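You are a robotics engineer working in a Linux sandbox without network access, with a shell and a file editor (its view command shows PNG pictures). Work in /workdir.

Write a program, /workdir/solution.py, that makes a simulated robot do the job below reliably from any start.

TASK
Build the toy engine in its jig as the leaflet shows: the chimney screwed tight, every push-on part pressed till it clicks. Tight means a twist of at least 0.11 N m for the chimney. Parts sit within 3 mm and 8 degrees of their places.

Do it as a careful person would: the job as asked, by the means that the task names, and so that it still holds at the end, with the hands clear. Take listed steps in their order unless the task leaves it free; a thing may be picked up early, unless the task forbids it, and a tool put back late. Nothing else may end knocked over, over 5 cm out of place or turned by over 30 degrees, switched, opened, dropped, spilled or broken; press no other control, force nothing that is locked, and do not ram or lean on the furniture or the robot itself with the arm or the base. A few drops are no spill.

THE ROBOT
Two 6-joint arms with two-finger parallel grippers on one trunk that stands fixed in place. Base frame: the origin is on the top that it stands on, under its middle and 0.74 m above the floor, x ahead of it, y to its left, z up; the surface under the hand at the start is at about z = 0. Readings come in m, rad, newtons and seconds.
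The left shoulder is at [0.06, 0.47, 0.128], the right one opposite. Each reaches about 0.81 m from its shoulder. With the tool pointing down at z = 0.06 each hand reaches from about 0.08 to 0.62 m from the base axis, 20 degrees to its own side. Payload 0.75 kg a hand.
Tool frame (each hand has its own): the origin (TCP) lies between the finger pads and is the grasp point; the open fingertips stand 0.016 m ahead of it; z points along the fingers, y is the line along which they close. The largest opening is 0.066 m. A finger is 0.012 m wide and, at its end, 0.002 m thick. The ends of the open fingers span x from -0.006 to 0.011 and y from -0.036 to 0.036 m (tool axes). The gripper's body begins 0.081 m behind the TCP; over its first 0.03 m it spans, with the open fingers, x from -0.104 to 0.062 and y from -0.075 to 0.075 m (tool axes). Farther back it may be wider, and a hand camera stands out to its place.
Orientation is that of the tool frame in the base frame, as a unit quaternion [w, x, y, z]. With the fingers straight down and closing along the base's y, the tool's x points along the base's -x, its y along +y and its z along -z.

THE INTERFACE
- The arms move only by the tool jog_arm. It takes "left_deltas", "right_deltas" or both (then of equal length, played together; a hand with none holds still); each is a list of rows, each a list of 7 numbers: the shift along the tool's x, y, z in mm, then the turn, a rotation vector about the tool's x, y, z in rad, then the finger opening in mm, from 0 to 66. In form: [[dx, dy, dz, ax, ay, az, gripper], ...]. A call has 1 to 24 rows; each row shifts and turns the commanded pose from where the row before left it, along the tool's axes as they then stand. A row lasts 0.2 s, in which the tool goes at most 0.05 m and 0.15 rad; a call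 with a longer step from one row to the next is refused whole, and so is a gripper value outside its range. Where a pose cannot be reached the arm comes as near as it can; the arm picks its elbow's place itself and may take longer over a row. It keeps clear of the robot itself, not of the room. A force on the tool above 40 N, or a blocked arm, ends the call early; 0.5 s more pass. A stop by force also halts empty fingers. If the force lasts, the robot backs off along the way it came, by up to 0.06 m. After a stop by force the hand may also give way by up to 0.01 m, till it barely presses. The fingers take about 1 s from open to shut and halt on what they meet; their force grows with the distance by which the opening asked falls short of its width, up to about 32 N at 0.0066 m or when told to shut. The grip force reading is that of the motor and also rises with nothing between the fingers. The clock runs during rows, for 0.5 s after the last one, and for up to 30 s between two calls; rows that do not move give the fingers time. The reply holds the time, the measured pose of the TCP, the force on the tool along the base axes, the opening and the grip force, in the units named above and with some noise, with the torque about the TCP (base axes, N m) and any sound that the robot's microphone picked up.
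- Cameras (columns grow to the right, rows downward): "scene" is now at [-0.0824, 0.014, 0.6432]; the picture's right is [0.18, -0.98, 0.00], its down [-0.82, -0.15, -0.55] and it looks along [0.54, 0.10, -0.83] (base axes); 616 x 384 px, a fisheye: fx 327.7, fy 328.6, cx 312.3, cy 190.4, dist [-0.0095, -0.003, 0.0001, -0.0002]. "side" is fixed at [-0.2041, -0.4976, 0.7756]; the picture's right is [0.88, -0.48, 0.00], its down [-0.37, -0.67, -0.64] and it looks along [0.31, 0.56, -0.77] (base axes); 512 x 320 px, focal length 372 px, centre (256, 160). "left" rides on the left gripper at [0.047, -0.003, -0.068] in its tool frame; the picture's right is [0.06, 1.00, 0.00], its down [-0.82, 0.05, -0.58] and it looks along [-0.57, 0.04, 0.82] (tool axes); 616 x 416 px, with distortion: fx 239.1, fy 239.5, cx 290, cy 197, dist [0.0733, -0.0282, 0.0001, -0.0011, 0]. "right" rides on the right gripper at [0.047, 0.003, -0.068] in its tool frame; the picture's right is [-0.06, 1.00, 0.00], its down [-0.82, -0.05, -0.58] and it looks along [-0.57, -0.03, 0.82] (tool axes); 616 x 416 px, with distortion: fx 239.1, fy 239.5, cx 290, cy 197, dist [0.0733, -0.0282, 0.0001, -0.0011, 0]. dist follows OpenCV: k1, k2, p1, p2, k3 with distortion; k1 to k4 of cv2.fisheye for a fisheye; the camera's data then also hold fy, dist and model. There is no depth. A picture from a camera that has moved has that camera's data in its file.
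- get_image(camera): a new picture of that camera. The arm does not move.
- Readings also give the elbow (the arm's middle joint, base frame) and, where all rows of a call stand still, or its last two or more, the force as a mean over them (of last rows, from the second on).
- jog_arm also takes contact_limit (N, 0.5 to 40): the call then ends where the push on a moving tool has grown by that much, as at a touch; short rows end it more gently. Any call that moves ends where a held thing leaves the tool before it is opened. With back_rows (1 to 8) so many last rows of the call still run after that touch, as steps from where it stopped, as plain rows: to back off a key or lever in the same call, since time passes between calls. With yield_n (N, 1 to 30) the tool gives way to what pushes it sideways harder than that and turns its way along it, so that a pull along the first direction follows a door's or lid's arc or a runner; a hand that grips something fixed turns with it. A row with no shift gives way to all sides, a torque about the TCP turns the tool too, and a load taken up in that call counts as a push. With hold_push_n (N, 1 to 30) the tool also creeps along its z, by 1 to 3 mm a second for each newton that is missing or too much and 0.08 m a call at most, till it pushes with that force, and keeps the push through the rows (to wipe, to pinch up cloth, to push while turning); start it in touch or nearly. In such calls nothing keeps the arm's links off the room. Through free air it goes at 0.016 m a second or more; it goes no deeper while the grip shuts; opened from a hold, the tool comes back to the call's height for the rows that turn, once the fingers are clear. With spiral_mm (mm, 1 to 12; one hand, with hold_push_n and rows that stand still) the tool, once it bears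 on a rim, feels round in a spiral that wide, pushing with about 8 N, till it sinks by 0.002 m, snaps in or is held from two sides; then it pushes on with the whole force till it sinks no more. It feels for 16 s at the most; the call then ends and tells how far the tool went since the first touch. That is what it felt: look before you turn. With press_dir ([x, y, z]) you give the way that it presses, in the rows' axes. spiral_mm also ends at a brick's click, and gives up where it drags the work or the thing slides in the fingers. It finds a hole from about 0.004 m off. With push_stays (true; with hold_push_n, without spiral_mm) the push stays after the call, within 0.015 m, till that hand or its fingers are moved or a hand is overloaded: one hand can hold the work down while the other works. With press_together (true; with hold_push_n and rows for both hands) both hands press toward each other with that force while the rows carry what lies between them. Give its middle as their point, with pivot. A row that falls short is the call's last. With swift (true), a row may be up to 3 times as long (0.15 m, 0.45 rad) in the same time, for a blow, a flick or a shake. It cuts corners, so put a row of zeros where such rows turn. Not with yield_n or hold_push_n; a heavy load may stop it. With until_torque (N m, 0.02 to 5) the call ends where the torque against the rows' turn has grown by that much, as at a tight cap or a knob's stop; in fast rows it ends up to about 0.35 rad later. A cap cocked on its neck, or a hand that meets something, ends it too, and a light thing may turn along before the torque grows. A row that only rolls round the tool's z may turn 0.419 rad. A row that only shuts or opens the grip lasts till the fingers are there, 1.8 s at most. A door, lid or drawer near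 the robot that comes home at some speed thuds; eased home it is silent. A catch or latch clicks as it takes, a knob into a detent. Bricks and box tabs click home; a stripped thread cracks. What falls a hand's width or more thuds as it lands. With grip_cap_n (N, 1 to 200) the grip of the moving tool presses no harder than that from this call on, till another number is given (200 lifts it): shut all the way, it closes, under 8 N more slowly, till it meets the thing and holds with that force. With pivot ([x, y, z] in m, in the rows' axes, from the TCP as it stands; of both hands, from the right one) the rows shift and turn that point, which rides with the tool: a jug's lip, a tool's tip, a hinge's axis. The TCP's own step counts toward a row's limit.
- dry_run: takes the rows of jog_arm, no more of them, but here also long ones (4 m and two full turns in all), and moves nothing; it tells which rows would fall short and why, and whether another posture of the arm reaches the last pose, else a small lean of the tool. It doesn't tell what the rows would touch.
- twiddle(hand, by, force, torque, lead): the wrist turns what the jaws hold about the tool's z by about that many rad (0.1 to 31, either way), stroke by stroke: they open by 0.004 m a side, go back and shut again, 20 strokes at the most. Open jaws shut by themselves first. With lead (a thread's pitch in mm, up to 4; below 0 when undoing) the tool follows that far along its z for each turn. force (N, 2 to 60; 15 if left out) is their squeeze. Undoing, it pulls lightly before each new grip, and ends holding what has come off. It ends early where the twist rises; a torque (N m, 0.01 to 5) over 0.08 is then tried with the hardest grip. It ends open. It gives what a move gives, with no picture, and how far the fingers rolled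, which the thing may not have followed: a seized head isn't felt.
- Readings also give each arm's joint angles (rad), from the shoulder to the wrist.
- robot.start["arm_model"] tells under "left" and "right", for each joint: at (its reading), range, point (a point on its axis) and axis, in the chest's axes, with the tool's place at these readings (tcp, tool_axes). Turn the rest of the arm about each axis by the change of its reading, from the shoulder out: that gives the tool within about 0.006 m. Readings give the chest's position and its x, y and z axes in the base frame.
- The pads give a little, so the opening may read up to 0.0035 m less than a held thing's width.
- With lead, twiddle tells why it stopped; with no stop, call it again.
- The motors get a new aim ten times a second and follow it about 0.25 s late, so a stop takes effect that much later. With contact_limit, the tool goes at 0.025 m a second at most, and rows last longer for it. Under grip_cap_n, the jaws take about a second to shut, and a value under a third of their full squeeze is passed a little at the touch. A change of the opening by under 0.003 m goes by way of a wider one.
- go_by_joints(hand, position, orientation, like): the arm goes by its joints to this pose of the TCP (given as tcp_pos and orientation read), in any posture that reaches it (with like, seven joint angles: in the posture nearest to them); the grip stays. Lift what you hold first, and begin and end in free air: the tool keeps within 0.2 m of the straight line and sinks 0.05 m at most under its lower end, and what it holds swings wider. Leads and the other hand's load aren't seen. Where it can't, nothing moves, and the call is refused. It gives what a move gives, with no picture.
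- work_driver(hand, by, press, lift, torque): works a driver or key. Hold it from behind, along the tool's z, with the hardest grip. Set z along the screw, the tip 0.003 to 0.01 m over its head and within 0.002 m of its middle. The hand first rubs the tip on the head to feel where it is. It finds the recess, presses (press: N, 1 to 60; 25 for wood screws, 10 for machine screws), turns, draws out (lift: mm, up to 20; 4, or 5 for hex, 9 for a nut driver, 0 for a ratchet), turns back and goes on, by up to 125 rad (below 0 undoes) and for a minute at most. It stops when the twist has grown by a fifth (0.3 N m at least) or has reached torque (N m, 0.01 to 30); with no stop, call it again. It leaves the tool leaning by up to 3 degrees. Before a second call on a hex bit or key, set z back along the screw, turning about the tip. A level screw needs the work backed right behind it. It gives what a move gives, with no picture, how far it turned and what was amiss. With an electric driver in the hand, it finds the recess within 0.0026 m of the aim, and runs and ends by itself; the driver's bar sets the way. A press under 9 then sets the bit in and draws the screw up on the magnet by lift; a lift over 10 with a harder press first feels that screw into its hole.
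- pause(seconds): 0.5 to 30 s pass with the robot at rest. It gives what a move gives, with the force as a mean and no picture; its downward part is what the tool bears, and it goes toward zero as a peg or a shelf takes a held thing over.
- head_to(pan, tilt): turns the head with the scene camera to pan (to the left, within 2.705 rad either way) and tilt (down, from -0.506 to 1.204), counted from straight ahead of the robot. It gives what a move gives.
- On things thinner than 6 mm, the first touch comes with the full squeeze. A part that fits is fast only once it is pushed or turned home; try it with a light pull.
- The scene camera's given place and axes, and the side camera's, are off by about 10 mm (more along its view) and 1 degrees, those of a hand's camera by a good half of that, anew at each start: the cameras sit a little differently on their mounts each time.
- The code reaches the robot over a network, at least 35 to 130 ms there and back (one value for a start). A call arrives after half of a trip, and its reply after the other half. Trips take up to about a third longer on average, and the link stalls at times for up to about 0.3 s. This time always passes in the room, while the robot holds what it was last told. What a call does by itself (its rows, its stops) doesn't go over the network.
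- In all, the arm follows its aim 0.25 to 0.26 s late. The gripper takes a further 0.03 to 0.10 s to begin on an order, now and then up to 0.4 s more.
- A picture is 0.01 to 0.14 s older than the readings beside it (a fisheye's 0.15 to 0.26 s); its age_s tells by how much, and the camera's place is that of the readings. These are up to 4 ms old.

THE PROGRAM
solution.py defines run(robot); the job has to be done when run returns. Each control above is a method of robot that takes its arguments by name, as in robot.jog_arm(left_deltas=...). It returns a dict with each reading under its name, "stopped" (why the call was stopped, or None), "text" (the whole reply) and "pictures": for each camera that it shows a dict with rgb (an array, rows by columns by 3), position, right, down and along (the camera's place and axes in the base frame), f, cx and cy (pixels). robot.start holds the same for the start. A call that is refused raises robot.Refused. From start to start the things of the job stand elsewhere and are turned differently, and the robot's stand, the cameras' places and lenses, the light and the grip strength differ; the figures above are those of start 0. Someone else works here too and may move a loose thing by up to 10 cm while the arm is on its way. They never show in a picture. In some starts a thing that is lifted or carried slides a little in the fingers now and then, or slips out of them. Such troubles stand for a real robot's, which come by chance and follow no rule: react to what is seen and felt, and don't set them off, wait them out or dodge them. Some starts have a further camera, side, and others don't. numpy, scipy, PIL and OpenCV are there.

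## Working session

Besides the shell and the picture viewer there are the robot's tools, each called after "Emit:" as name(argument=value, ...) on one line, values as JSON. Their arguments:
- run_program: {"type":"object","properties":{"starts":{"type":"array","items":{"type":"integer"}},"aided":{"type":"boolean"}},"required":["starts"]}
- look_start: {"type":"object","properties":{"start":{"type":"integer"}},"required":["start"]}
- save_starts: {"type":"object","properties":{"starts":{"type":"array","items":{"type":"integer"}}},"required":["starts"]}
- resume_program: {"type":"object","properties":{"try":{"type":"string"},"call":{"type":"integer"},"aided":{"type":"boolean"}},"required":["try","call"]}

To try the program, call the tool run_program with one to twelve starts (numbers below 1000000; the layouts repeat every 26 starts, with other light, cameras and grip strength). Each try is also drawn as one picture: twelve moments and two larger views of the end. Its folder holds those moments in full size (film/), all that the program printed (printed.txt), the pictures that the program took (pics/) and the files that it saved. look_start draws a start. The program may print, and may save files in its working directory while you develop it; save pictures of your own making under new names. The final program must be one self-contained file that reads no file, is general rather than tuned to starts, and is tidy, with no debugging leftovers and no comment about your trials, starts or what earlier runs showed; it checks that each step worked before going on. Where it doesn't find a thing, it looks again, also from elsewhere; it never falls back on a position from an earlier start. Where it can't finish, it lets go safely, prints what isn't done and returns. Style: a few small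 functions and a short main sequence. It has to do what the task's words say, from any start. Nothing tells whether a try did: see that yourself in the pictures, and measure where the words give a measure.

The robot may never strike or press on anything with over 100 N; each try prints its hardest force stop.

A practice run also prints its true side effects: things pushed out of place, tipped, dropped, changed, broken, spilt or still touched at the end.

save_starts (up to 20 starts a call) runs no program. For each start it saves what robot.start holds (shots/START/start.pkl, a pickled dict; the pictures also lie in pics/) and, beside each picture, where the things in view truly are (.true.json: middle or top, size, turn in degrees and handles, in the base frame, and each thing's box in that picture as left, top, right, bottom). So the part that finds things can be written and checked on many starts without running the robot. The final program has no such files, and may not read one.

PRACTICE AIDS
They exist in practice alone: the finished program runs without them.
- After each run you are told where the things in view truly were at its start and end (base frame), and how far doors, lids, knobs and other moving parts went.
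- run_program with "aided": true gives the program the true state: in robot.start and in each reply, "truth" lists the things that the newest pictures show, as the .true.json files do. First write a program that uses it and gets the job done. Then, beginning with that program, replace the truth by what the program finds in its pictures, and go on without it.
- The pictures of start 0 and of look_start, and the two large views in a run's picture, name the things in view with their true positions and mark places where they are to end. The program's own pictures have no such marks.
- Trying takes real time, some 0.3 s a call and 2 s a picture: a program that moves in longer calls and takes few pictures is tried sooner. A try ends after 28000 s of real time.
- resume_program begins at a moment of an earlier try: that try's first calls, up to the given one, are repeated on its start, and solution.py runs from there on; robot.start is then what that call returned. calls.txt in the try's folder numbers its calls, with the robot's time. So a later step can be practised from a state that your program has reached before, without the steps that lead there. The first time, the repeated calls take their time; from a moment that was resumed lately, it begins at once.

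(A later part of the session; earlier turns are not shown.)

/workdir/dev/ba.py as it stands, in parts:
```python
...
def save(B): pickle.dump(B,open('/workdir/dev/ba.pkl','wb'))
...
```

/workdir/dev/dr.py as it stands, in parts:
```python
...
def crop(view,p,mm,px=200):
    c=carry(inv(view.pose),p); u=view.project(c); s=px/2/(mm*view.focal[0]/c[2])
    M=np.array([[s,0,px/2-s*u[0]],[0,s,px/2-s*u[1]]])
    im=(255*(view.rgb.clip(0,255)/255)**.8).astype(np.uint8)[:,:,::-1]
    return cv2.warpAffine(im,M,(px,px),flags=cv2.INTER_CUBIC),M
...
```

Emit:
run_program(starts=[140,134,132,118,141])

```text
start 140: the program ran to its end; ended at 185 s after 106 calls; force stops 0; side effects: none; picture: runs/050_start140/film.png
truly, at the start (base frame, m): engine chassis middle [0.047, 0.294, 0.012], turned -82.0 degrees; geared wheelset middle [0.14, 0.26, 0.026], turned -90.0 degrees; plain wheelset middle [0.14, 0.312, 0.026], turned -90.0 degrees; plain wheelset middle [0.14, 0.208, 0.026], turned -90.0 degrees; engine motor middle [0.273, 0.142, 0.008], turned -88.0 degrees; ballast weight middle [0.2, 0.229, 0.011], turned -86.0 degrees; green boiler middle [0.078, -0.092, 0.025], turned -84.0 degrees; green cell middle [0.174, 0.382, 0.007], turned -69.0 degrees; red footplate middle [0.048, -0.258, 0.035], turned -98.0 degrees; chimney middle [0.259, -0.061, 0.015], turned -75.0 degrees; yellow dome middle [0.239, -0.143, 0.009], turned -98.0 degrees; headlamp middle [0.227, -0.226, 0.009], turned -118.0 degrees; blue cab middle [0.195, -0.326, 0.022], turned -115.0 degrees; cab roof middle [0.339, -0.187, 0.007], turned -94.0 degrees; coal bunker middle [0.158, -0.139, 0.012], turned -109.0 degrees; engine leaflet middle [0.453, 0.097, 0.133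], turned -74.0 degrees
truly, at the end (base frame, m): engine chassis middle [0.165, 0.026, 0.034], turned -90.0 degrees; geared wheelset middle [0.14, 0.26, 0.026], turned -90.0 degrees; plain wheelset middle [0.14, 0.312, 0.026], turned -90.0 degrees; plain wheelset middle [0.141, 0.208, 0.026], turned -89.0 degrees; engine motor middle [0.273, 0.142, 0.008], turned -88.0 degrees; ballast weight middle [0.2, 0.229, 0.011], turned -86.0 degrees; green boiler middle [0.078, -0.092, 0.025], turned -84.0 degrees; green cell middle [0.174, 0.382, 0.007], turned -69.0 degrees; red footplate middle [0.048, -0.258, 0.035], turned -98.0 degrees; chimney middle [0.259, -0.061, 0.015], turned -75.0 degrees; yellow dome middle [0.239, -0.143, 0.009], turned -98.0 degrees; headlamp middle [0.227, -0.226, 0.009], turned -118.0 degrees; blue cab middle [0.195, -0.326, 0.022], turned -115.0 degrees; cab roof middle [0.339, -0.187, 0.007], turned -94.0 degrees; coal bunker middle [0.158, -0.139, 0.012], turned -109.0 degrees; small parts carton middle [0.545, 0.48, 0.065], turned -84.0 degrees
Stopped: dev stop. Not put on: geared wheelset, wheelset, wheelset, motor, weight, cell, footplate, boiler, chimney, dome, headlamp, bunker, cab, roof

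start 134: the program ran to its end; ended at 199 s after 124 calls; force stops 0; side effects: none; picture: runs/050_start134/film.png
truly, at the start (base frame, m): engine chassis middle [0.06, 0.299, 0.012], turned -100.0 degrees; geared wheelset middle [0.14, 0.26, 0.026], turned -90.0 degrees; plain wheelset middle [0.14, 0.312, 0.026], turned -90.0 degrees; plain wheelset middle [0.14, 0.208, 0.026], turned -90.0 degrees; engine motor middle [0.283, 0.098, 0.008], turned -88.0 degrees; ballast weight middle [0.331, 0.239, 0.011], turned -84.0 degrees; green boiler middle [0.16, -0.206, 0.025], turned -100.0 degrees; green cell middle [0.294, 0.318, 0.007], turned -119.0 degrees; red footplate middle [0.015, -0.203, 0.035], turned -83.0 degrees; chimney middle [0.346, -0.08, 0.015], turned -80.0 degrees; yellow dome middle [0.226, -0.175, 0.009], turned -89.0 degrees; headlamp middle [0.111, -0.165, 0.009], turned -95.0 degrees; blue cab middle [0.14, -0.348, 0.022], turned -113.0 degrees; cab roof middle [0.294, -0.143, 0.007], turned -86.0 degrees; coal bunker middle [0.285, -0.307, 0.012], turned -107.0 degrees; engine leaflet middle [0.498, -0.112, 0.133], turned -98.0 degrees
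truly, at the end (base frame, m): engine chassis middle [0.165, 0.026, 0.034], turned -90.0 degrees; geared wheelset middle [0.14, 0.26, 0.026], turned -90.0 degrees; plain wheelset middle [0.14, 0.312, 0.026], turned -90.0 degrees; plain wheelset middle [0.141, 0.208, 0.026], turned -90.0 degrees; engine motor middle [0.283, 0.098, 0.008], turned -88.0 degrees; ballast weight middle [0.331, 0.239, 0.011], turned -84.0 degrees; green boiler middle [0.16, -0.206, 0.025], turned -100.0 degrees; green cell middle [0.294, 0.318, 0.007], turned -119.0 degrees; red footplate middle [0.015, -0.203, 0.035], turned -83.0 degrees; chimney middle [0.346, -0.08, 0.015], turned -80.0 degrees; yellow dome middle [0.226, -0.175, 0.009], turned -89.0 degrees; headlamp middle [0.111, -0.165, 0.009], turned -95.0 degrees; blue cab middle [0.14, -0.348, 0.022], turned -113.0 degrees; cab roof middle [0.294, -0.143, 0.007], turned -86.0 degrees; coal bunker middle [0.285, -0.307, 0.012], turned -107.0 degrees; small parts carton middle [0.545, 0.48, 0.065], turned -84.0 degrees
chassis: out of reach
Stopped: dev stop. Not put on: geared wheelset, wheelset, wheelset, motor, weight, cell, footplate, boiler, chimney, dome, headlamp, bunker, cab, roof

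start 132: the program ran to its end; ended at 239 s after 142 calls; force stops 0; side effects: none; picture: runs/050_start132/film.png
truly, at the start (base frame, m): engine chassis middle [0.042, 0.286, 0.012], turned -69.0 degrees; geared wheelset middle [0.14, 0.26, 0.026], turned -90.0 degrees; plain wheelset middle [0.14, 0.312, 0.026], turned -90.0 degrees; plain wheelset middle [0.14, 0.208, 0.026], turned -90.0 degrees; engine motor middle [0.258, 0.2, 0.008], turned -78.0 degrees; ballast weight middle [0.21, 0.261, 0.011], turned -57.0 degrees; green boiler middle [0.086, -0.057, 0.025], turned -85.0 degrees; green cell middle [0.223, 0.336, 0.007], turned -119.0 degrees; red footplate middle [0.036, -0.231, 0.035], turned -114.0 degrees; chimney middle [0.218, -0.135, 0.015], turned -59.0 degrees; yellow dome middle [0.332, -0.196, 0.009], turned -84.0 degrees; headlamp middle [0.247, -0.244, 0.009], turned -107.0 degrees; blue cab middle [0.152, -0.197, 0.022], turned -116.0 degrees; cab roof middle [0.297, -0.108, 0.007], turned -119.0 degrees; coal bunker middle [0.352, -0.246, 0.012], turned -118.0 degrees; engine leaflet middle [0.452, 0.103, 0.133], turned -91.0 degrees
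truly, at the end (base frame, m): engine chassis middle [0.164, 0.027, 0.034], turned -90.0 degrees; geared wheelset middle [0.14, 0.26, 0.026], turned -90.0 degrees; plain wheelset middle [0.14, 0.312, 0.026], turned -90.0 degrees; plain wheelset middle [0.14, 0.208, 0.026], turned -90.0 degrees; engine motor middle [0.258, 0.2, 0.008], turned -78.0 degrees; ballast weight middle [0.21, 0.261, 0.011], turned -57.0 degrees; green boiler middle [0.086, -0.057, 0.025], turned -85.0 degrees; green cell middle [0.223, 0.336, 0.007], turned -119.0 degrees; red footplate middle [0.036, -0.231, 0.035], turned -114.0 degrees; chimney middle [0.218, -0.135, 0.015], turned -59.0 degrees; yellow dome middle [0.332, -0.196, 0.009], turned -84.0 degrees; headlamp middle [0.247, -0.244, 0.009], turned -107.0 degrees; blue cab middle [0.152, -0.197, 0.022], turned -116.0 degrees; cab roof middle [0.297, -0.108, 0.007], turned -119.0 degrees; coal bunker middle [0.352, -0.246, 0.012], turned -118.0 degrees; small parts carton middle [0.545, 0.48, 0.065], turned -84.0 degrees
chassis: it does not show in the hand
Stopped: dev stop. Not put on: geared wheelset, wheelset, wheelset, motor, weight, cell, footplate, boiler, chimney, dome, headlamp, bunker, cab, roof

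start 118: the program ran to its end; ended at 232 s after 131 calls; force stops 0; side effects: none; picture: runs/050_start118/film.png
truly, at the start (base frame, m): engine chassis middle [0.057, 0.303, 0.012], turned -102.0 degrees; geared wheelset middle [0.14, 0.26, 0.026], turned -90.0 degrees; plain wheelset middle [0.14, 0.312, 0.026], turned -90.0 degrees; plain wheelset middle [0.14, 0.208, 0.026], turned -90.0 degrees; engine motor middle [0.266, 0.066, 0.008], turned -129.0 degrees; ballast weight middle [0.232, 0.246, 0.011], turned -85.0 degrees; green boiler middle [0.132, -0.183, 0.025], turned -85.0 degrees; green cell middle [0.293, 0.342, 0.007], turned -76.0 degrees; red footplate middle [0.009, -0.206, 0.035], turned -91.0 degrees; chimney middle [0.226, -0.125, 0.015], turned -58.0 degrees; yellow dome middle [0.211, -0.198, 0.009], turned -105.0 degrees; headlamp middle [0.304, -0.217, 0.009], turned -65.0 degrees; blue cab middle [0.274, -0.328, 0.022], turned -62.0 degrees; cab roof middle [0.286, -0.158, 0.007], turned -89.0 degrees; coal bunker middle [0.172, -0.27, 0.012], turned -120.0 degrees; engine leaflet middle [0.458, -0.053, 0.133], turned -88.0 degrees
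truly, at the end (base frame, m): engine chassis middle [0.046, 0.217, 0.012], turned -91.0 degrees; geared wheelset middle [0.14, 0.26, 0.026], turned -90.0 degrees; plain wheelset middle [0.14, 0.312, 0.026], turned -90.0 degrees; plain wheelset middle [0.14, 0.208, 0.026], turned -90.0 degrees; engine motor middle [0.266, 0.066, 0.008], turned -129.0 degrees; ballast weight middle [0.232, 0.246, 0.011], turned -85.0 degrees; green boiler middle [0.132, -0.183, 0.025], turned -85.0 degrees; green cell middle [0.293, 0.342, 0.007], turned -76.0 degrees; red footplate middle [0.009, -0.206, 0.035], turned -91.0 degrees; chimney middle [0.226, -0.125, 0.015], turned -58.0 degrees; yellow dome middle [0.211, -0.198, 0.009], turned -105.0 degrees; headlamp middle [0.304, -0.217, 0.009], turned -65.0 degrees; blue cab middle [0.274, -0.328, 0.022], turned -62.0 degrees; cab roof middle [0.286, -0.158, 0.007], turned -89.0 degrees; coal bunker middle [0.172, -0.27, 0.012], turned -120.0 degrees; small parts carton middle [0.545, 0.48, 0.065], turned -84.0 degrees
chassis: no clear way
chassis: it does not show in the hand
chassis: it does not show in the hand
chassis: it does not show in the hand
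chassis: it does not show in the hand
chassis: it does not show in the hand
chassis: it does not show in the hand
chassis: it does not show in the hand
Stopped: the chassis could not be put on. Not put on: chassis, geared wheelset, wheelset, wheelset, motor, weight, cell, footplate, boiler, chimney, dome, headlamp, bunker, cab, roof

start 141: the program ran to its end; ended at 175 s after 108 calls; force stops 0; side effects: none; picture: runs/050_start141/film.png
truly, at the start (base frame, m): engine chassis middle [0.006, 0.245, 0.012], turned -95.0 degrees; geared wheelset middle [0.14, 0.26, 0.026], turned -90.0 degrees; plain wheelset middle [0.14, 0.312, 0.026], turned -90.0 degrees; plain wheelset middle [0.14, 0.208, 0.026], turned -90.0 degrees; engine motor middle [0.341, 0.102, 0.008], turned -71.0 degrees; ballast weight middle [0.307, 0.258, 0.011], turned -81.0 degrees; green boiler middle [0.142, -0.161, 0.025], turned -90.0 degrees; green cell middle [0.376, 0.307, 0.007], turned -113.0 degrees; red footplate middle [0.055, -0.235, 0.035], turned -96.0 degrees; chimney middle [0.313, -0.077, 0.015], turned -88.0 degrees; yellow dome middle [0.241, -0.071, 0.009], turned -69.0 degrees; headlamp middle [0.204, -0.271, 0.009], turned -68.0 degrees; blue cab middle [0.2, -0.348, 0.022], turned -98.0 degrees; cab roof middle [0.307, -0.152, 0.007], turned -55.0 degrees; coal bunker middle [0.284, -0.236, 0.012], turned -65.0 degrees; engine leaflet middle [0.502, 0.036, 0.133], turned -98.0 degrees
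truly, at the end (base frame, m): engine chassis middle [0.165, 0.027, 0.034], turned -90.0 degrees; geared wheelset middle [0.14, 0.26, 0.026], turned -90.0 degrees; plain wheelset middle [0.14, 0.312, 0.026], turned -90.0 degrees; plain wheelset middle [0.14, 0.208, 0.026], turned -90.0 degrees; engine motor middle [0.341, 0.102, 0.008], turned -71.0 degrees; ballast weight middle [0.307, 0.258, 0.011], turned -81.0 degrees; green boiler middle [0.142, -0.161, 0.025], turned -90.0 degrees; green cell middle [0.376, 0.307, 0.007], turned -113.0 degrees; red footplate middle [0.055, -0.235, 0.035], turned -96.0 degrees; chimney middle [0.313, -0.077, 0.015], turned -88.0 degrees; yellow dome middle [0.241, -0.071, 0.009], turned -69.0 degrees; headlamp middle [0.204, -0.271, 0.009], turned -68.0 degrees; blue cab middle [0.2, -0.348, 0.022], turned -98.0 degrees; cab roof middle [0.307, -0.152, 0.007], turned -55.0 degrees; coal bunker middle [0.284, -0.236, 0.012], turned -65.0 degrees; small parts carton middle [0.545, 0.48, 0.065], turned -84.0 degrees
Stopped: dev stop. Not put on: geared wheelset, wheelset, wheelset, motor, weight, cell, footplate, boiler, chimney, dome, headlamp, bunker, cab, roof
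```

```bash
cd /workdir && for s in 140 134 132 118 141; do echo == $s; grep "CHECKPOINT before chassis" -A60 runs/050_start$s/log.txt | grep -E "grasp|gripped|held|TROUBLE|spot|FOUND|>>" | cut -c1-170 | head -24; done
```

```text
== 140
[71] grasp 22.89 True 40 [-4.89 0. 20.02 0. 10. 0. ] [ [290., 438., 142.] ,  [245., 280., 115.] ,  [ 47., 281., 89.] ,  [ 47., 281., 89.] ]
[79] gripped 39.1 [ 0.1 -0.67 0.68]
[81] held [ 0.27 ,  0.61 ] [ 1.77 0.13 2.13 -0.17 -12.92 -0.27]
[85] held [ 0.56 ,  0.56 ] [ 1.1 -0.02 1.31 0.14 -8.29 0.3 ]
[88] held [ 0.59 ,  0.59 ] [-0. 0.05 -0.07 0.13 -0.11 -0.01]
[91] held [ 0.57 ,  0.57 ] [-0. 0.02 -0.02 0.09 -0.02 -0.01]
[98] held [ 0.55 ,  0.55 ] [-0.02 0. 0.02 0.04 0.1 -0.01]
== 134
[71] grasp 12.6 True 40 [-3.72 0. 19.58 0. 20. 0. ] [ [290., 438., 143.] ,  [204., 320., 114.] ,  [ 50., 274., 85.] ,  [ 50., 274., 85.] ]
[79] gripped 39.1 [-0.27 -0.15 -0.17]
[81] held [ 0.23 ,  0.51 ] [ 1.1 0.15 2.32 0.03 -11.97 -0.58]
[85] held [ 0.45 ,  0.47 ] [-0.35 0.1 1.7 0.15 -7.41 0.53]
[92] held [ 0.5 ,  0.5 ] [-0.08 0. -0.1 0.1 0.07 -0.01]
[97] held [ 0.47 ,  0.46 ] [-0.06 0.01 -0.04 0.07 0.07 0.01]
[108] held [ 0.44 ,  0.44 ] [-0.09 -0.03 -0.08 0.03 0.96 -0.14]
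[113] TROUBLE chassis out of reach [ 162.19 22.34 93.96 -113.44 -112.39 -25.79] 60.4
== 132
[71] grasp 22.65 True 40 [-4.89 0. 20.02 0. 10. 0. ] [ [290., 433., 141.] ,  [247., 274., 115.] ,  [ 51., 274., 89.] ,  [ 51., 274., 89.] ]
[79] gripped 39.3 [-0.35 0.05 -0.05]
[81] held [ 0.23 ,  0.5 ] [ 1.63 0.38 1.77 -0.22 -10.44 0.3 ]
[85] held [ 0.2 ,  0.21 ] [-0.14 0.82 1.19 0.03 -2.14 -0.02]
[85] TROUBLE chassis it does not show in the hand [ 198.79 23.54 62.44 -117.23 -113.78 -21.97] 39.4
[87] held [ 0.21 ,  0.46 ] [ 1.25 0.12 1.52 -0.18 -10.24 0.45]
[88] spot 3.72 [ 50.93 210.37 0.6 -0. 0.01 -90.96] True
[90] held [ 0.45 ,  0.44 ] [-0.03 -0.12 -0.06 -0.21 0.04 0.03]
[99] grasp 25.0 True 40 [-6.2 0. 20. 0. -0. 0. ] [ [ 51., 213., 73.] ,  [ 51., 215., 81.] ,  [ 51., 217., 90.] ,  [ 51., 217., 90.] ]
[108] gripped 39.2 [-0.03 0.15 -0.41]
[110] held [ 0.49 ,  0.5 ] [-0.04 0.26 0.33 -0.05 -0.02 0.05]
[114] held [ 0.53 ,  0.53 ] [-0.15 0.02 0.06 0.01 -0.09 0. ]
[117] held [ 0.52 ,  0.52 ] [-0.05 0. 0.03 0. 0.05 0.02]
[124] held [ 0.52 ,  0.52 ] [-0. 0. -0.01 0. -0. -0.01]
[134] held [ 0.48 ,  0.48 ] [ 0.13 0. 0.12 0. -0.64 -0.01]
== 118
[73] grasp 17.57 True 40 [-3.72 0. 19.58 0. 20. 0. ] [ [290., 438., 141.] ,  [211., 324., 113.] ,  [ 60., 280., 85.] ,  [ 60., 280., 85.] ]
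[81] gripped 39.1 [ 0.43 0.35 -0.75]
[83] held [ 0.25 ,  0.53 ] [ 1.75 0.2 1.56 0.04 -12.91 -0.45]
[83] TROUBLE chassis no clear way [ 66.58 300.93 50.01 -130.52 -102.9 -22.9 ] 39.1
[85] held [ 0.18 ,  0.2 ] [ 2.97 -0.24 0.01 0.01 -3.1 0.04]
[86] spot 3.02 [ 53.77 211.85 0.3 -0.03 0. -90.53] True
[88] held [ 0.16 ,  0.16 ] [ 1.31 -0.28 0.05 0.04 -0.75 0.05]
[88] TROUBLE chassis it does not show in the hand [ 51.72 213.89 41.45 -108.45 -108.47 -32.02] 39.7
[90] held [ 0.16 ,  0.18 ] [-2.81 0.94 -2.23 -0.01 1.68 0.02]
[91] spot 3.88 [ 53.77 211.85 0.3 -0.03 0. -90.53] True
[93] held [ 0.16 ,  0.12 ] [ 1.09 -0.33 0.35 0.03 -0.84 0.07]
[93] TROUBLE chassis it does not show in the hand [ 53.1 215.94 41.61 -108.15 -108.16 -32.32] 39.7
[95] held [ 0.16 ,  0.15 ] [-2.69 0.93 -1.93 -0.07 0.96 -0.04]
[96] spot 3.88 [ 53.77 211.85 0.3 -0.03 0. -90.53] True
[98] held [ 0.16 ,  0.18 ] [ 1.35 -0.18 0.02 0.06 -0.81 0.15]
[98] TROUBLE chassis it does not show in the hand [ 54.78 214.64 41.71 -108.5 -108.49 -32.36] 39.4
[100] held [ 0.16 ,  0.17 ] [-3. 1.61 -1.79 -0.04 2.55 -0.14]
[101] spot 3.9 [ 53.77 211.85 0.3 -0.03 0. -90.53] True
[103] held [ 0.17 ,  0.23 ] [ 1.26 -0.23 0.18 0.03 -0.82 0.16]
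[103] TROUBLE chassis it does not show in the hand [ 54.66 213.16 43.48 -108.42 -108.46 -32.21] 39.4
[105] held [ 0.17 ,  0.17 ] [-2.5 1.04 -2.4 -0.04 0.41 -0.06]
[106] spot 3.91 [ 53.77 211.85 0.3 -0.03 0. -90.53] True
[108] held [ 0.15 ,  0.18 ] [ 1.33 -0.12 0.11 0.04 -0.7 0.17]
[108] TROUBLE chassis it does not show in the hand [ 52.74 214.15 43.5 -108.38 -108.89 -32.04] 39.4
== 141
[71] grasp 24.91 True 40 [-6.2 0. 20. 0. -0. 0. ] [ [289., 445., 142.] ,  [213., 256., 116.] ,  [ 9., 245., 90.] ,  [ 9., 245., 90.] ]
[79] gripped 39.5 [0.13 0.17 0. ]
[81] held [ 0.5 ,  0.5 ] [ 0.06 0.38 0.52 -0.09 0.19 0.08]
[85] held [ 0.52 ,  0.52 ] [ 0.04 0.02 0.02 0.08 0.03 -0. ]
[87] held [ 0.55 ,  0.55 ] [-0.04 -0.01 0.01 0.01 0.07 -0.02]
[92] held [ 0.54 ,  0.53 ] [-0. -0. -0.01 -0.02 -0.02 -0.01]
[100] held [ 0.53 ,  0.53 ] [ 0.04 -0. 0.03 -0.05 -0.28 -0.03]
```

```bash
cd /workdir && cat > /tmp/t.py <<'E'
import glob,re,numpy as np
for f in sorted(glob.glob('/workdir/runs/0[45]*/log.txt')):
    L=open(f).read()
    m=re.findall(r'survey chassis \S+ \[(.*?)\]',L)
    if not m: continue
    v=np.array(m[-1].split(),float); a=np.radians(v[5])
    seg=L.split('CHECKPOINT before chassis')[-1].split('CHECKPOINT')[0]
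    h=re.findall(r'held \[.*?\] \[(.*?)\]',seg)[:2]
    g=re.findall(r'grasp \S+ (\S+) \S+ \[(.*?)\]',seg)[:1]
    if not h: continue
    hook=v[:2]-98*np.array([np.cos(a),np.sin(a)])
    print(f.split('/')[3],v[[0,1,5]].round(),'hook',hook.round(),'dist',round(np.hypot(*(hook-(60,470)))),'lean',g[0][1].split()[4],'pitch',[x.split()[4] for x in h])
E
python /tmp/t.py; ls runs/050_start118/film runs/050_start118/pics | head -40
```

```text
041_start2 [ 49. 280. -71.] hook [ 18. 373.] dist 106 lean 10. pitch ['-10.87', '-11.07']
041_start24 [  8. 173. -95.] hook [ 16. 271.] dist 204 lean 10. pitch ['-0.04', '0.11']
042_start10 [ 46. 286. -82.] hook [ 33. 383.] dist 91 lean -0. pitch ['-0.03', '1.68']
042_start11 [  7. 238. -95.] hook [ 15. 335.] dist 142 lean -0. pitch ['-0.3']
042_start14 [  64.  300. -102.] hook [ 85. 396.] dist 78 lean 0. pitch ['0.39', '-0.07']
042_start6 [ 10. 165. -78.] hook [-11. 261.] dist 221 lean -0. pitch ['0.03', '-0.06']
042_start7 [ 54. 137. -89.] hook [ 52. 235.] dist 236 lean -0. pitch ['-0.01', '0.18']
042_start9 [ -5. 170. -91.] hook [ -3. 268.] dist 212 lean -0. pitch ['0.18', '-0.03']
044_start118 [  66.  300. -103.] hook [ 88. 395.] dist 80 lean 20. pitch ['-13.54', '-4.65']
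044_start119 [ 45. 253. -83.] hook [ 34. 350.] dist 123 lean 10. pitch ['-0.1', '-0.02']
044_start121 [ 61. 181. -85.] hook [ 52. 279.] dist 192 lean 28. pitch ['0.28', '0.04']
044_start122 [  25.  249. -116.] hook [ 68. 337.] dist 133 lean -0. pitch ['0.31', '0.03']
044_start124 [  31.  218. -107.] hook [ 59. 312.] dist 158 lean -0. pitch ['0.04', '0.01']
044_start128 [  8. 173. -95.] hook [ 16. 271.] dist 204 lean 10. pitch ['0.15', '0.14']
045_start130 [ 38. 211. -93.] hook [ 43. 309.] dist 162 lean -0. pitch ['0.23', '0.15']
045_start133 [  15.  148. -105.] hook [ 39. 243.] dist 228 lean -0. pitch ['0.19', '-0.01']
045_start135 [  2. 279. -92.] hook [  6. 377.] dist 107 lean 10. pitch ['0.12', '-0.06']
045_start151 [ 25. 225. -77.] hook [  3. 321.] dist 160 lean -0. pitch ['0.33', '-0.01']
047_start131 [  40.  243. -106.] hook [ 67. 337.] dist 133 lean 10. pitch ['0.02', '-0.05']
047_start132 [ 49. 281. -71.] hook [ 18. 374.] dist 105 lean 10. pitch ['-9.85', '-9.28']
047_start134 [  54.  294. -100.] hook [ 71. 391.] dist 80 lean 20. pitch ['-9.77', '-6.66']
047_start136 [  9. 165. -77.] hook [-12. 260.] dist 222 lean -0. pitch ['0.16', '-0.05']
047_start146 [ 187. -222.   91.] hook [ 188. -320.] dist 801 lean -0. pitch ['0.16', '0.02']
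047_start149 [  9. 160. -93.] hook [ 14. 258.] dist 217 lean -0. pitch ['-0.02', '-0.01']
048_start134 [  53.  294. -100.] hook [ 70. 391.] dist 80 lean 20. pitch ['-9.25', '-1.3']
048_start137 [ 52. 139. -89.] hook [ 50. 237.] dist 234 lean -0. pitch ['0.24', '-0.03']
048_start138 [ 57. 246. -95.] hook [ 66. 343.] dist 127 lean 10. pitch ['0.62', '0.1']
048_start139 [ -5. 169. -91.] hook [ -2. 267.] dist 212 lean -0. pitch ['0.14', '0.06']
048_start146 [ 191. -223.   91.] hook [ 192. -321.] dist 802 lean -0. pitch ['-0.02', '-0.14']
049_start140 [ 47. 288. -83.] hook [ 36. 385.] dist 88 lean 10. pitch ['-10.05', '-20.53']
049_start141 [  8. 239. -95.] hook [ 16. 337.] dist 140 lean -0. pitch ['0.2', '0.07']
049_start142 [  35.  194. -103.] hook [ 56. 289.] dist 181 lean -0. pitch ['0.32', '0.']
049_start143 [ 55. 248. -87.] hook [ 49. 345.] dist 125 lean -0. pitch ['-0.07', '-0.01']
049_start154 [  8. 174. -95.] hook [ 16. 271.] dist 204 lean 10. pitch ['0.26', '0.21']
049_start172 [ 190. -222.   91.] hook [ 192. -320.] dist 801 lean -0. pitch ['-0.27', '-0.03']
050_start118 [  65.  299. -103.] hook [ 86. 395.] dist 80 lean 20. pitch ['-12.91', '-3.1']
050_start132 [ 49. 281. -71.] hook [ 17. 374.] dist 105 lean 10. pitch ['-10.44', '-2.14']
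050_start134 [  53.  294. -100.] hook [ 71. 390.] dist 81 lean 20. pitch ['-11.97', '-7.41']
050_start140 [ 46. 288. -83.] hook [ 35. 385.] dist 89 lean 10. pitch ['-12.92', '-8.29']
050_start141 [  8. 239. -95.] hook [ 16. 337.] dist 140 lean -0. pitch ['0.19', '0.03']
runs/050_start118/film:
00_0s.png
01_11s.png
02_19s.png
03_36s.png
04_57s.png
05_77s.png
06_94s.png
07_101s.png
08_138s.png
09_168s.png
10_199s.png
11_232s.png

runs/050_start118/pics:
000_left.json
000_left.png
000_right.json
000_right.png
000_scene.json
000_scene.png
000_side.json
000_side.png
006_scene.json
006_scene.png
008_scene.json
008_scene.png
010_scene.json
010_scene.png
012_scene.json
012_scene.png
014_scene.json
014_scene.png
018_left.json
018_left.png
021_left.json
021_left.png
025_left.json
025_left.png
028_left.json
```

View /workdir/runs/050_start118/film.png

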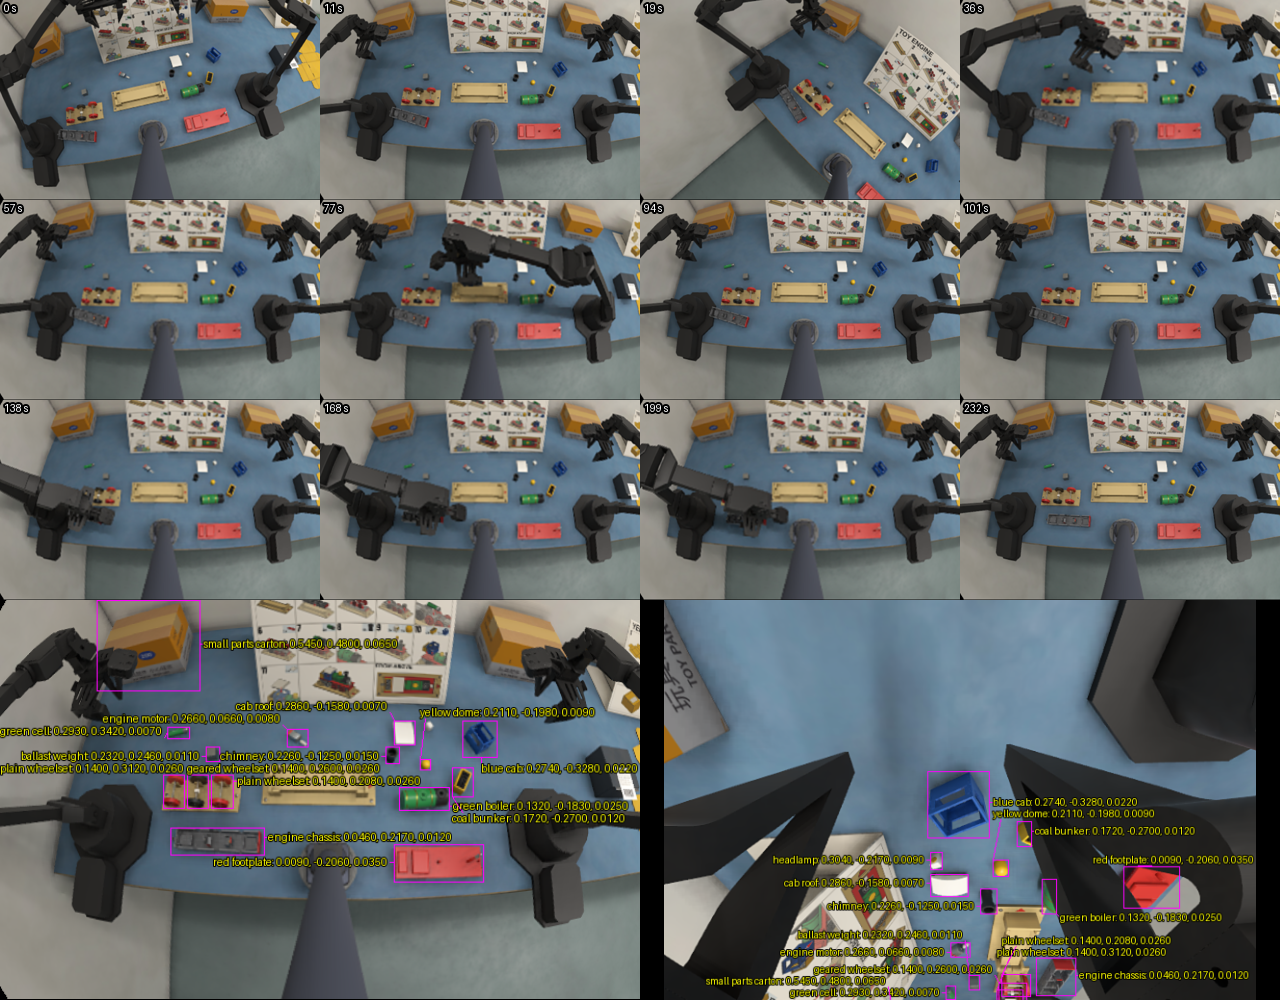

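```bash
cd /workdir && ls runs/050_start118/pics | grep png | tr '\n' ' '; python - <<'E'
from PIL import Image
import glob
R='runs/050_start118/pics/'
a=Image.open(R+'000_side.png') ; print(a.size)
b=Image.open(R+'008_scene.png'); c=Image.open(R+'010_scene.png')
fs=sorted(glob.glob(R+'0[78]*_left.png')); print(fs)
W=Image.new('RGB',(1232,832+400))
for i,f in enumerate(fs[:4]): W.paste(Image.open(f),(616*(i%2),416*(i//2)))
W.paste(c.crop((150,110,310,240)).resize((492,400),Image.BICUBIC),(0,832))
W.paste(a,(600,832))
W.save('pics/t.png')
E
grep "CHECKPOINT before chassis" -A14 runs/042_start14/log.txt | cut -c1-200
```

```text
000_left.png 000_right.png 000_scene.png 000_side.png 006_scene.png 008_scene.png 010_scene.png 012_scene.png 014_scene.png 018_left.png 021_left.png 025_left.png 028_left.png 032_left.png 035_left.png 039_left.png 042_left.png 048_right.png 052_right.png 056_right.png 059_right.png 063_right.png 066_right.png 070_right.png 073_right.png 078_scene.png 080_scene.png 082_scene.png 084_scene.png 088_left.png 092_left.png 098_left.png 100_left.png 104_left.png 106_left.png 110_left.png 112_left.png 116_left.png 118_left.png 122_left.png 124_left.png 128_left.png 130_left.png 134_left.png 136_left.png 139_left.png 142_left.png 145_left.png (512, 320)
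['runs/050_start118/pics/088_left.png']
```

View /workdir/pics/t.png

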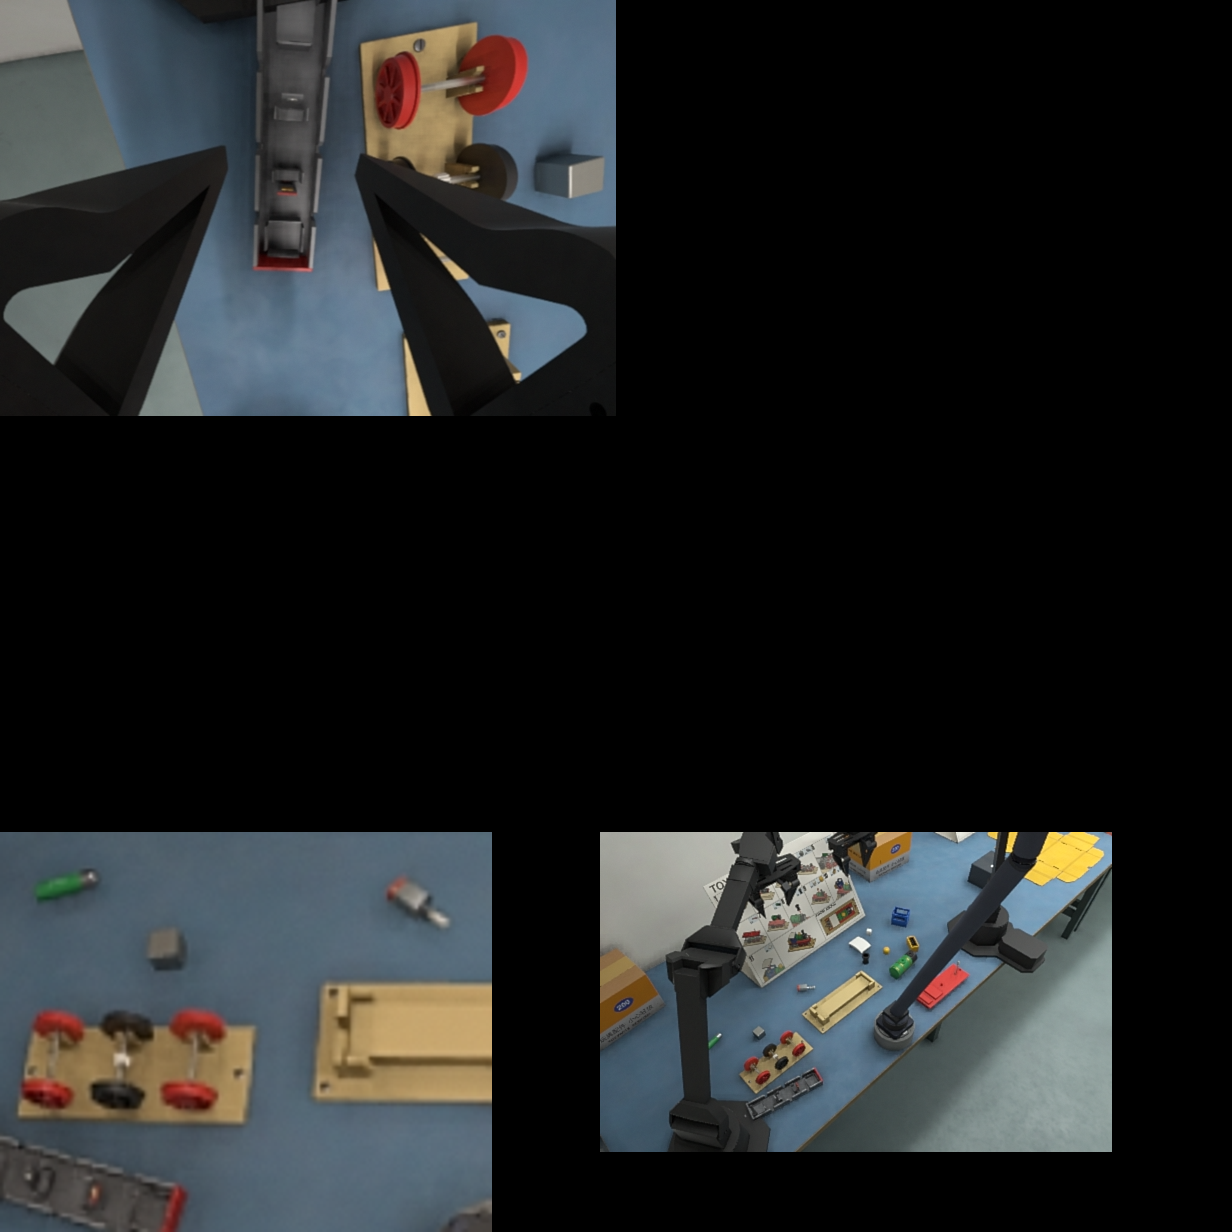

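```bash
cd /workdir && for s in 14 10; do grep -E "grasp|gripped|held|TROUBLE|spot|FOUND|>>|DROP|CHECK" runs/042_start$s/log.txt | cut -c1-200 | head -12; echo; done; sed -n 1,40p dev/drop2.py; grep -n "81\|82\|83" runs/050_start118/calls.txt | head -12 | cut -c1-300
```

```text
[69] grasp 24.48 True 46 [ 1.08 0. 22.93 18.82 0. 179.01] [ [ 294., -439., 147.] ,  [ 232., -360., 119.] ,  [ 169., -282., 91.] ,  [ 169., -282., 91.] ]
[74] TROUBLE bunker it has been moved
[85] FOUND bunker 0.25 [ 265.19 -250.66 0. 0. 0. 63.37]
[86] grasp 22.31 True 46 [ 1.08 0. 22.93 18.82 0. 179.01] [ [ 224., -266., 77.] ,  [ 224., -237., 84.] ,  [ 272., -237., 91.] ,  [ 272., -237., 91.] ]
[95] gripped 44.8 [-0.74 -0.6 -0.67]
[97] held [ 0.63 ] [-0.22 0.41 0.67 0.07 0.39 0.21]
[99]  >> dry_run ['right hand would fall short: row 7 (row 7: joint 6 at its end (1 is at the shoulder ; short by 0.003 m and 0.244 rad; another posture of the arm reaches the last pose ']
[104] TROUBLE bunker let fall
[116] FOUND bunker 0.37 [ 241.02 -183.02 11.4 -62.1 -73.59 -62.1 ]
[117] grasp -40.23 False 24.0 [ 7.6 -2.3 11.85 -69.28 69.28 -69.28] [ [ 274., -150., 80.] ,  [ 255., -161., 85.] ,  [ 237., -172., 89.] ,  [ 237., -172., 89.] ]
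[125] gripped 19.8 [ 0.75 0.1 -0.76]
[127] held [ 0.76 ] [-0.36 -0.17 0.39 0.25 -0.07 0.87]

[69] grasp 24.85 True 58 [-20.3 0. 27. 0. -0. 180. ] [ [ 294., -440., 144.] ,  [ 177., -340., 120.] ,  [ 59., -240., 97.] ,  [ 59., -240., 97.] ]
[78] gripped 56.7 [-0.05 -0.1 -0.38]
[80] held [ 0.76 ] [-0.45 0.51 -0.35 0.03 -0.03 0.06]
[86] TROUBLE footplate let fall
[106] FOUND footplate 0.22 [113.66 -35.39 48.26 139.05 -94.56 22.57]
[106] TROUBLE footplate the hand cannot get at it
[117] FOUND footplate 0.25 [113.2 -34. 47.35 138.62 -94.15 23.74]
[117] TROUBLE footplate the hand cannot get at it
[128] FOUND footplate 0.25 [116.88 -41.54 19.56 -10.11 -15.32 -67.94]
[129] grasp -1.73 False 6.0 [ 3.98 -0. 39.3 0. 17.29 -0. ] [ [186., -90., 135.] ,  [114., -90., 132.] ,  [114., -34., 128.] ,  [114., -34., 128.] ]
[138] gripped 0.0 [ 0.47 0.29 -0.27]
[138] TROUBLE footplate the fingers missed it

# practice harness (aided): lets each part fall once, recovers it with the program's own steps, and lays it back
exec(open('/workdir/dev/drop.py').read().split('def collect')[0])
ONLY=None
def truth_of(bench,part,near):
    names={k for k,v in TRUE.items() if v==part.name}
    tr=[t for t in (PICT[0]['things'] if isinstance(PICT[0],dict) else PICT[0]) if t['name'] in names]
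    return min(tr,key=lambda t:norm(np.array(t['centre'])*1000-near)) if tr else None
_search=search_for
def search_for(bench,arm,part):
    c0=CALLS[0]; _search(bench,arm,part); T=bench.loose[part]; c=centre_of(part,T); t=truth_of(bench,part,c)
    if t: say('TRUTH',part.name,'calls',CALLS[0]-c0,'err',np.array(t['centre'])*1000-c,'z',t['foot_top_z'],'tilt',t.get('tilt',0),'est',round(tilt_of(T)/DEG))
    else: say('TRUTH',part.name,'NOT IN VIEW')
_explain=explain
def explain(bench,views,part,where):
    if len(views)>1:
        RECS.append(dict(name=part.name,index=ALL.index(part),where=where,others=pack(bench.others(part)),jig=bench.jig,call=CALLS[0],truth=truth_of(bench,part,where[:3,3]),
            views=[dict(pic=v.rec['pic'],pose=v.pose,fingers=pack(v.fingers)) for v in views])); pickle.dump(RECS,open('drops.pkl','wb'))
    return _explain(bench,views,part,where)
def exercise(bench,part):
    idle, arm = sorted(bench.arms, key=lambda arm: (arm.pivots[0] @ bench.jig[:3, 0]) * (1 if part in BODY else -1))
    bench.park(idle); bench.engine=raised(bench.jig,BED); fell=False; c0=CALLS[0]
    for troubles in range(5):
        try:
            if troubles: get_clear(bench,arm,part)
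            take(bench,arm,part)
            if not fell:
                fell=True; let_fall(bench,arm,part); raise Trouble('let fall')
            T=arm.tool@arm.held; t=truth_of(bench,part,centre_of(part,T))
            say('RECOVERED',part.name,'troubles',troubles-1,'calls',CALLS[0]-c0,t and (np.array(t['centre'])*1000-centre_of(part,T),t.get('tilt',0),t['yaw']),round(tilt_of(T)/DEG),round(yaw_of(T)/DEG))
            put_aside(bench,arm,part); return
        except Trouble as e: say('TROUBLE',part.name,e)
    say('GAVEUP',part.name)
    with suppress(Trouble): get_clear(bench,arm,part)
def _run(robot):
    bench=Bench(robot); get_ready(bench); bench.engine=raised(bench.jig,BED)
    order=[ALL[i] for i in RNG.permutation(7)]+[ALL[7+i] for i in RNG.permutation(8)]
    for part in order[::1 if SEED%2 else -1][:STOP_AFTER]:
        bench.todo.remove(part); bench.todo.insert(0,part); say('PART',part.name,'real %d cpu %d'%(time.time()-T0,time.process_time())); exercise(bench,part); dump()
57:57 81.5 s dry_run
81:81 136.5 s jog_arm
82:82 138.3 s jog_arm
83:83 138.3 s get_image
104:104 182.5 s jog_arm
105:105 182.5 s get_image
```

```bash
cd /workdir && python - <<'E'
from PIL import Image
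R='runs/050_start118/pics/'
W=Image.new('RGB',(1232,832))
for i,f in enumerate(['092_left','098_left','100_left','104_left']): W.paste(Image.open(R+f+'.png'),(616*(i%2),416*(i//2)))
W.save('pics/t.png')
E
```

```text
(no output)
```

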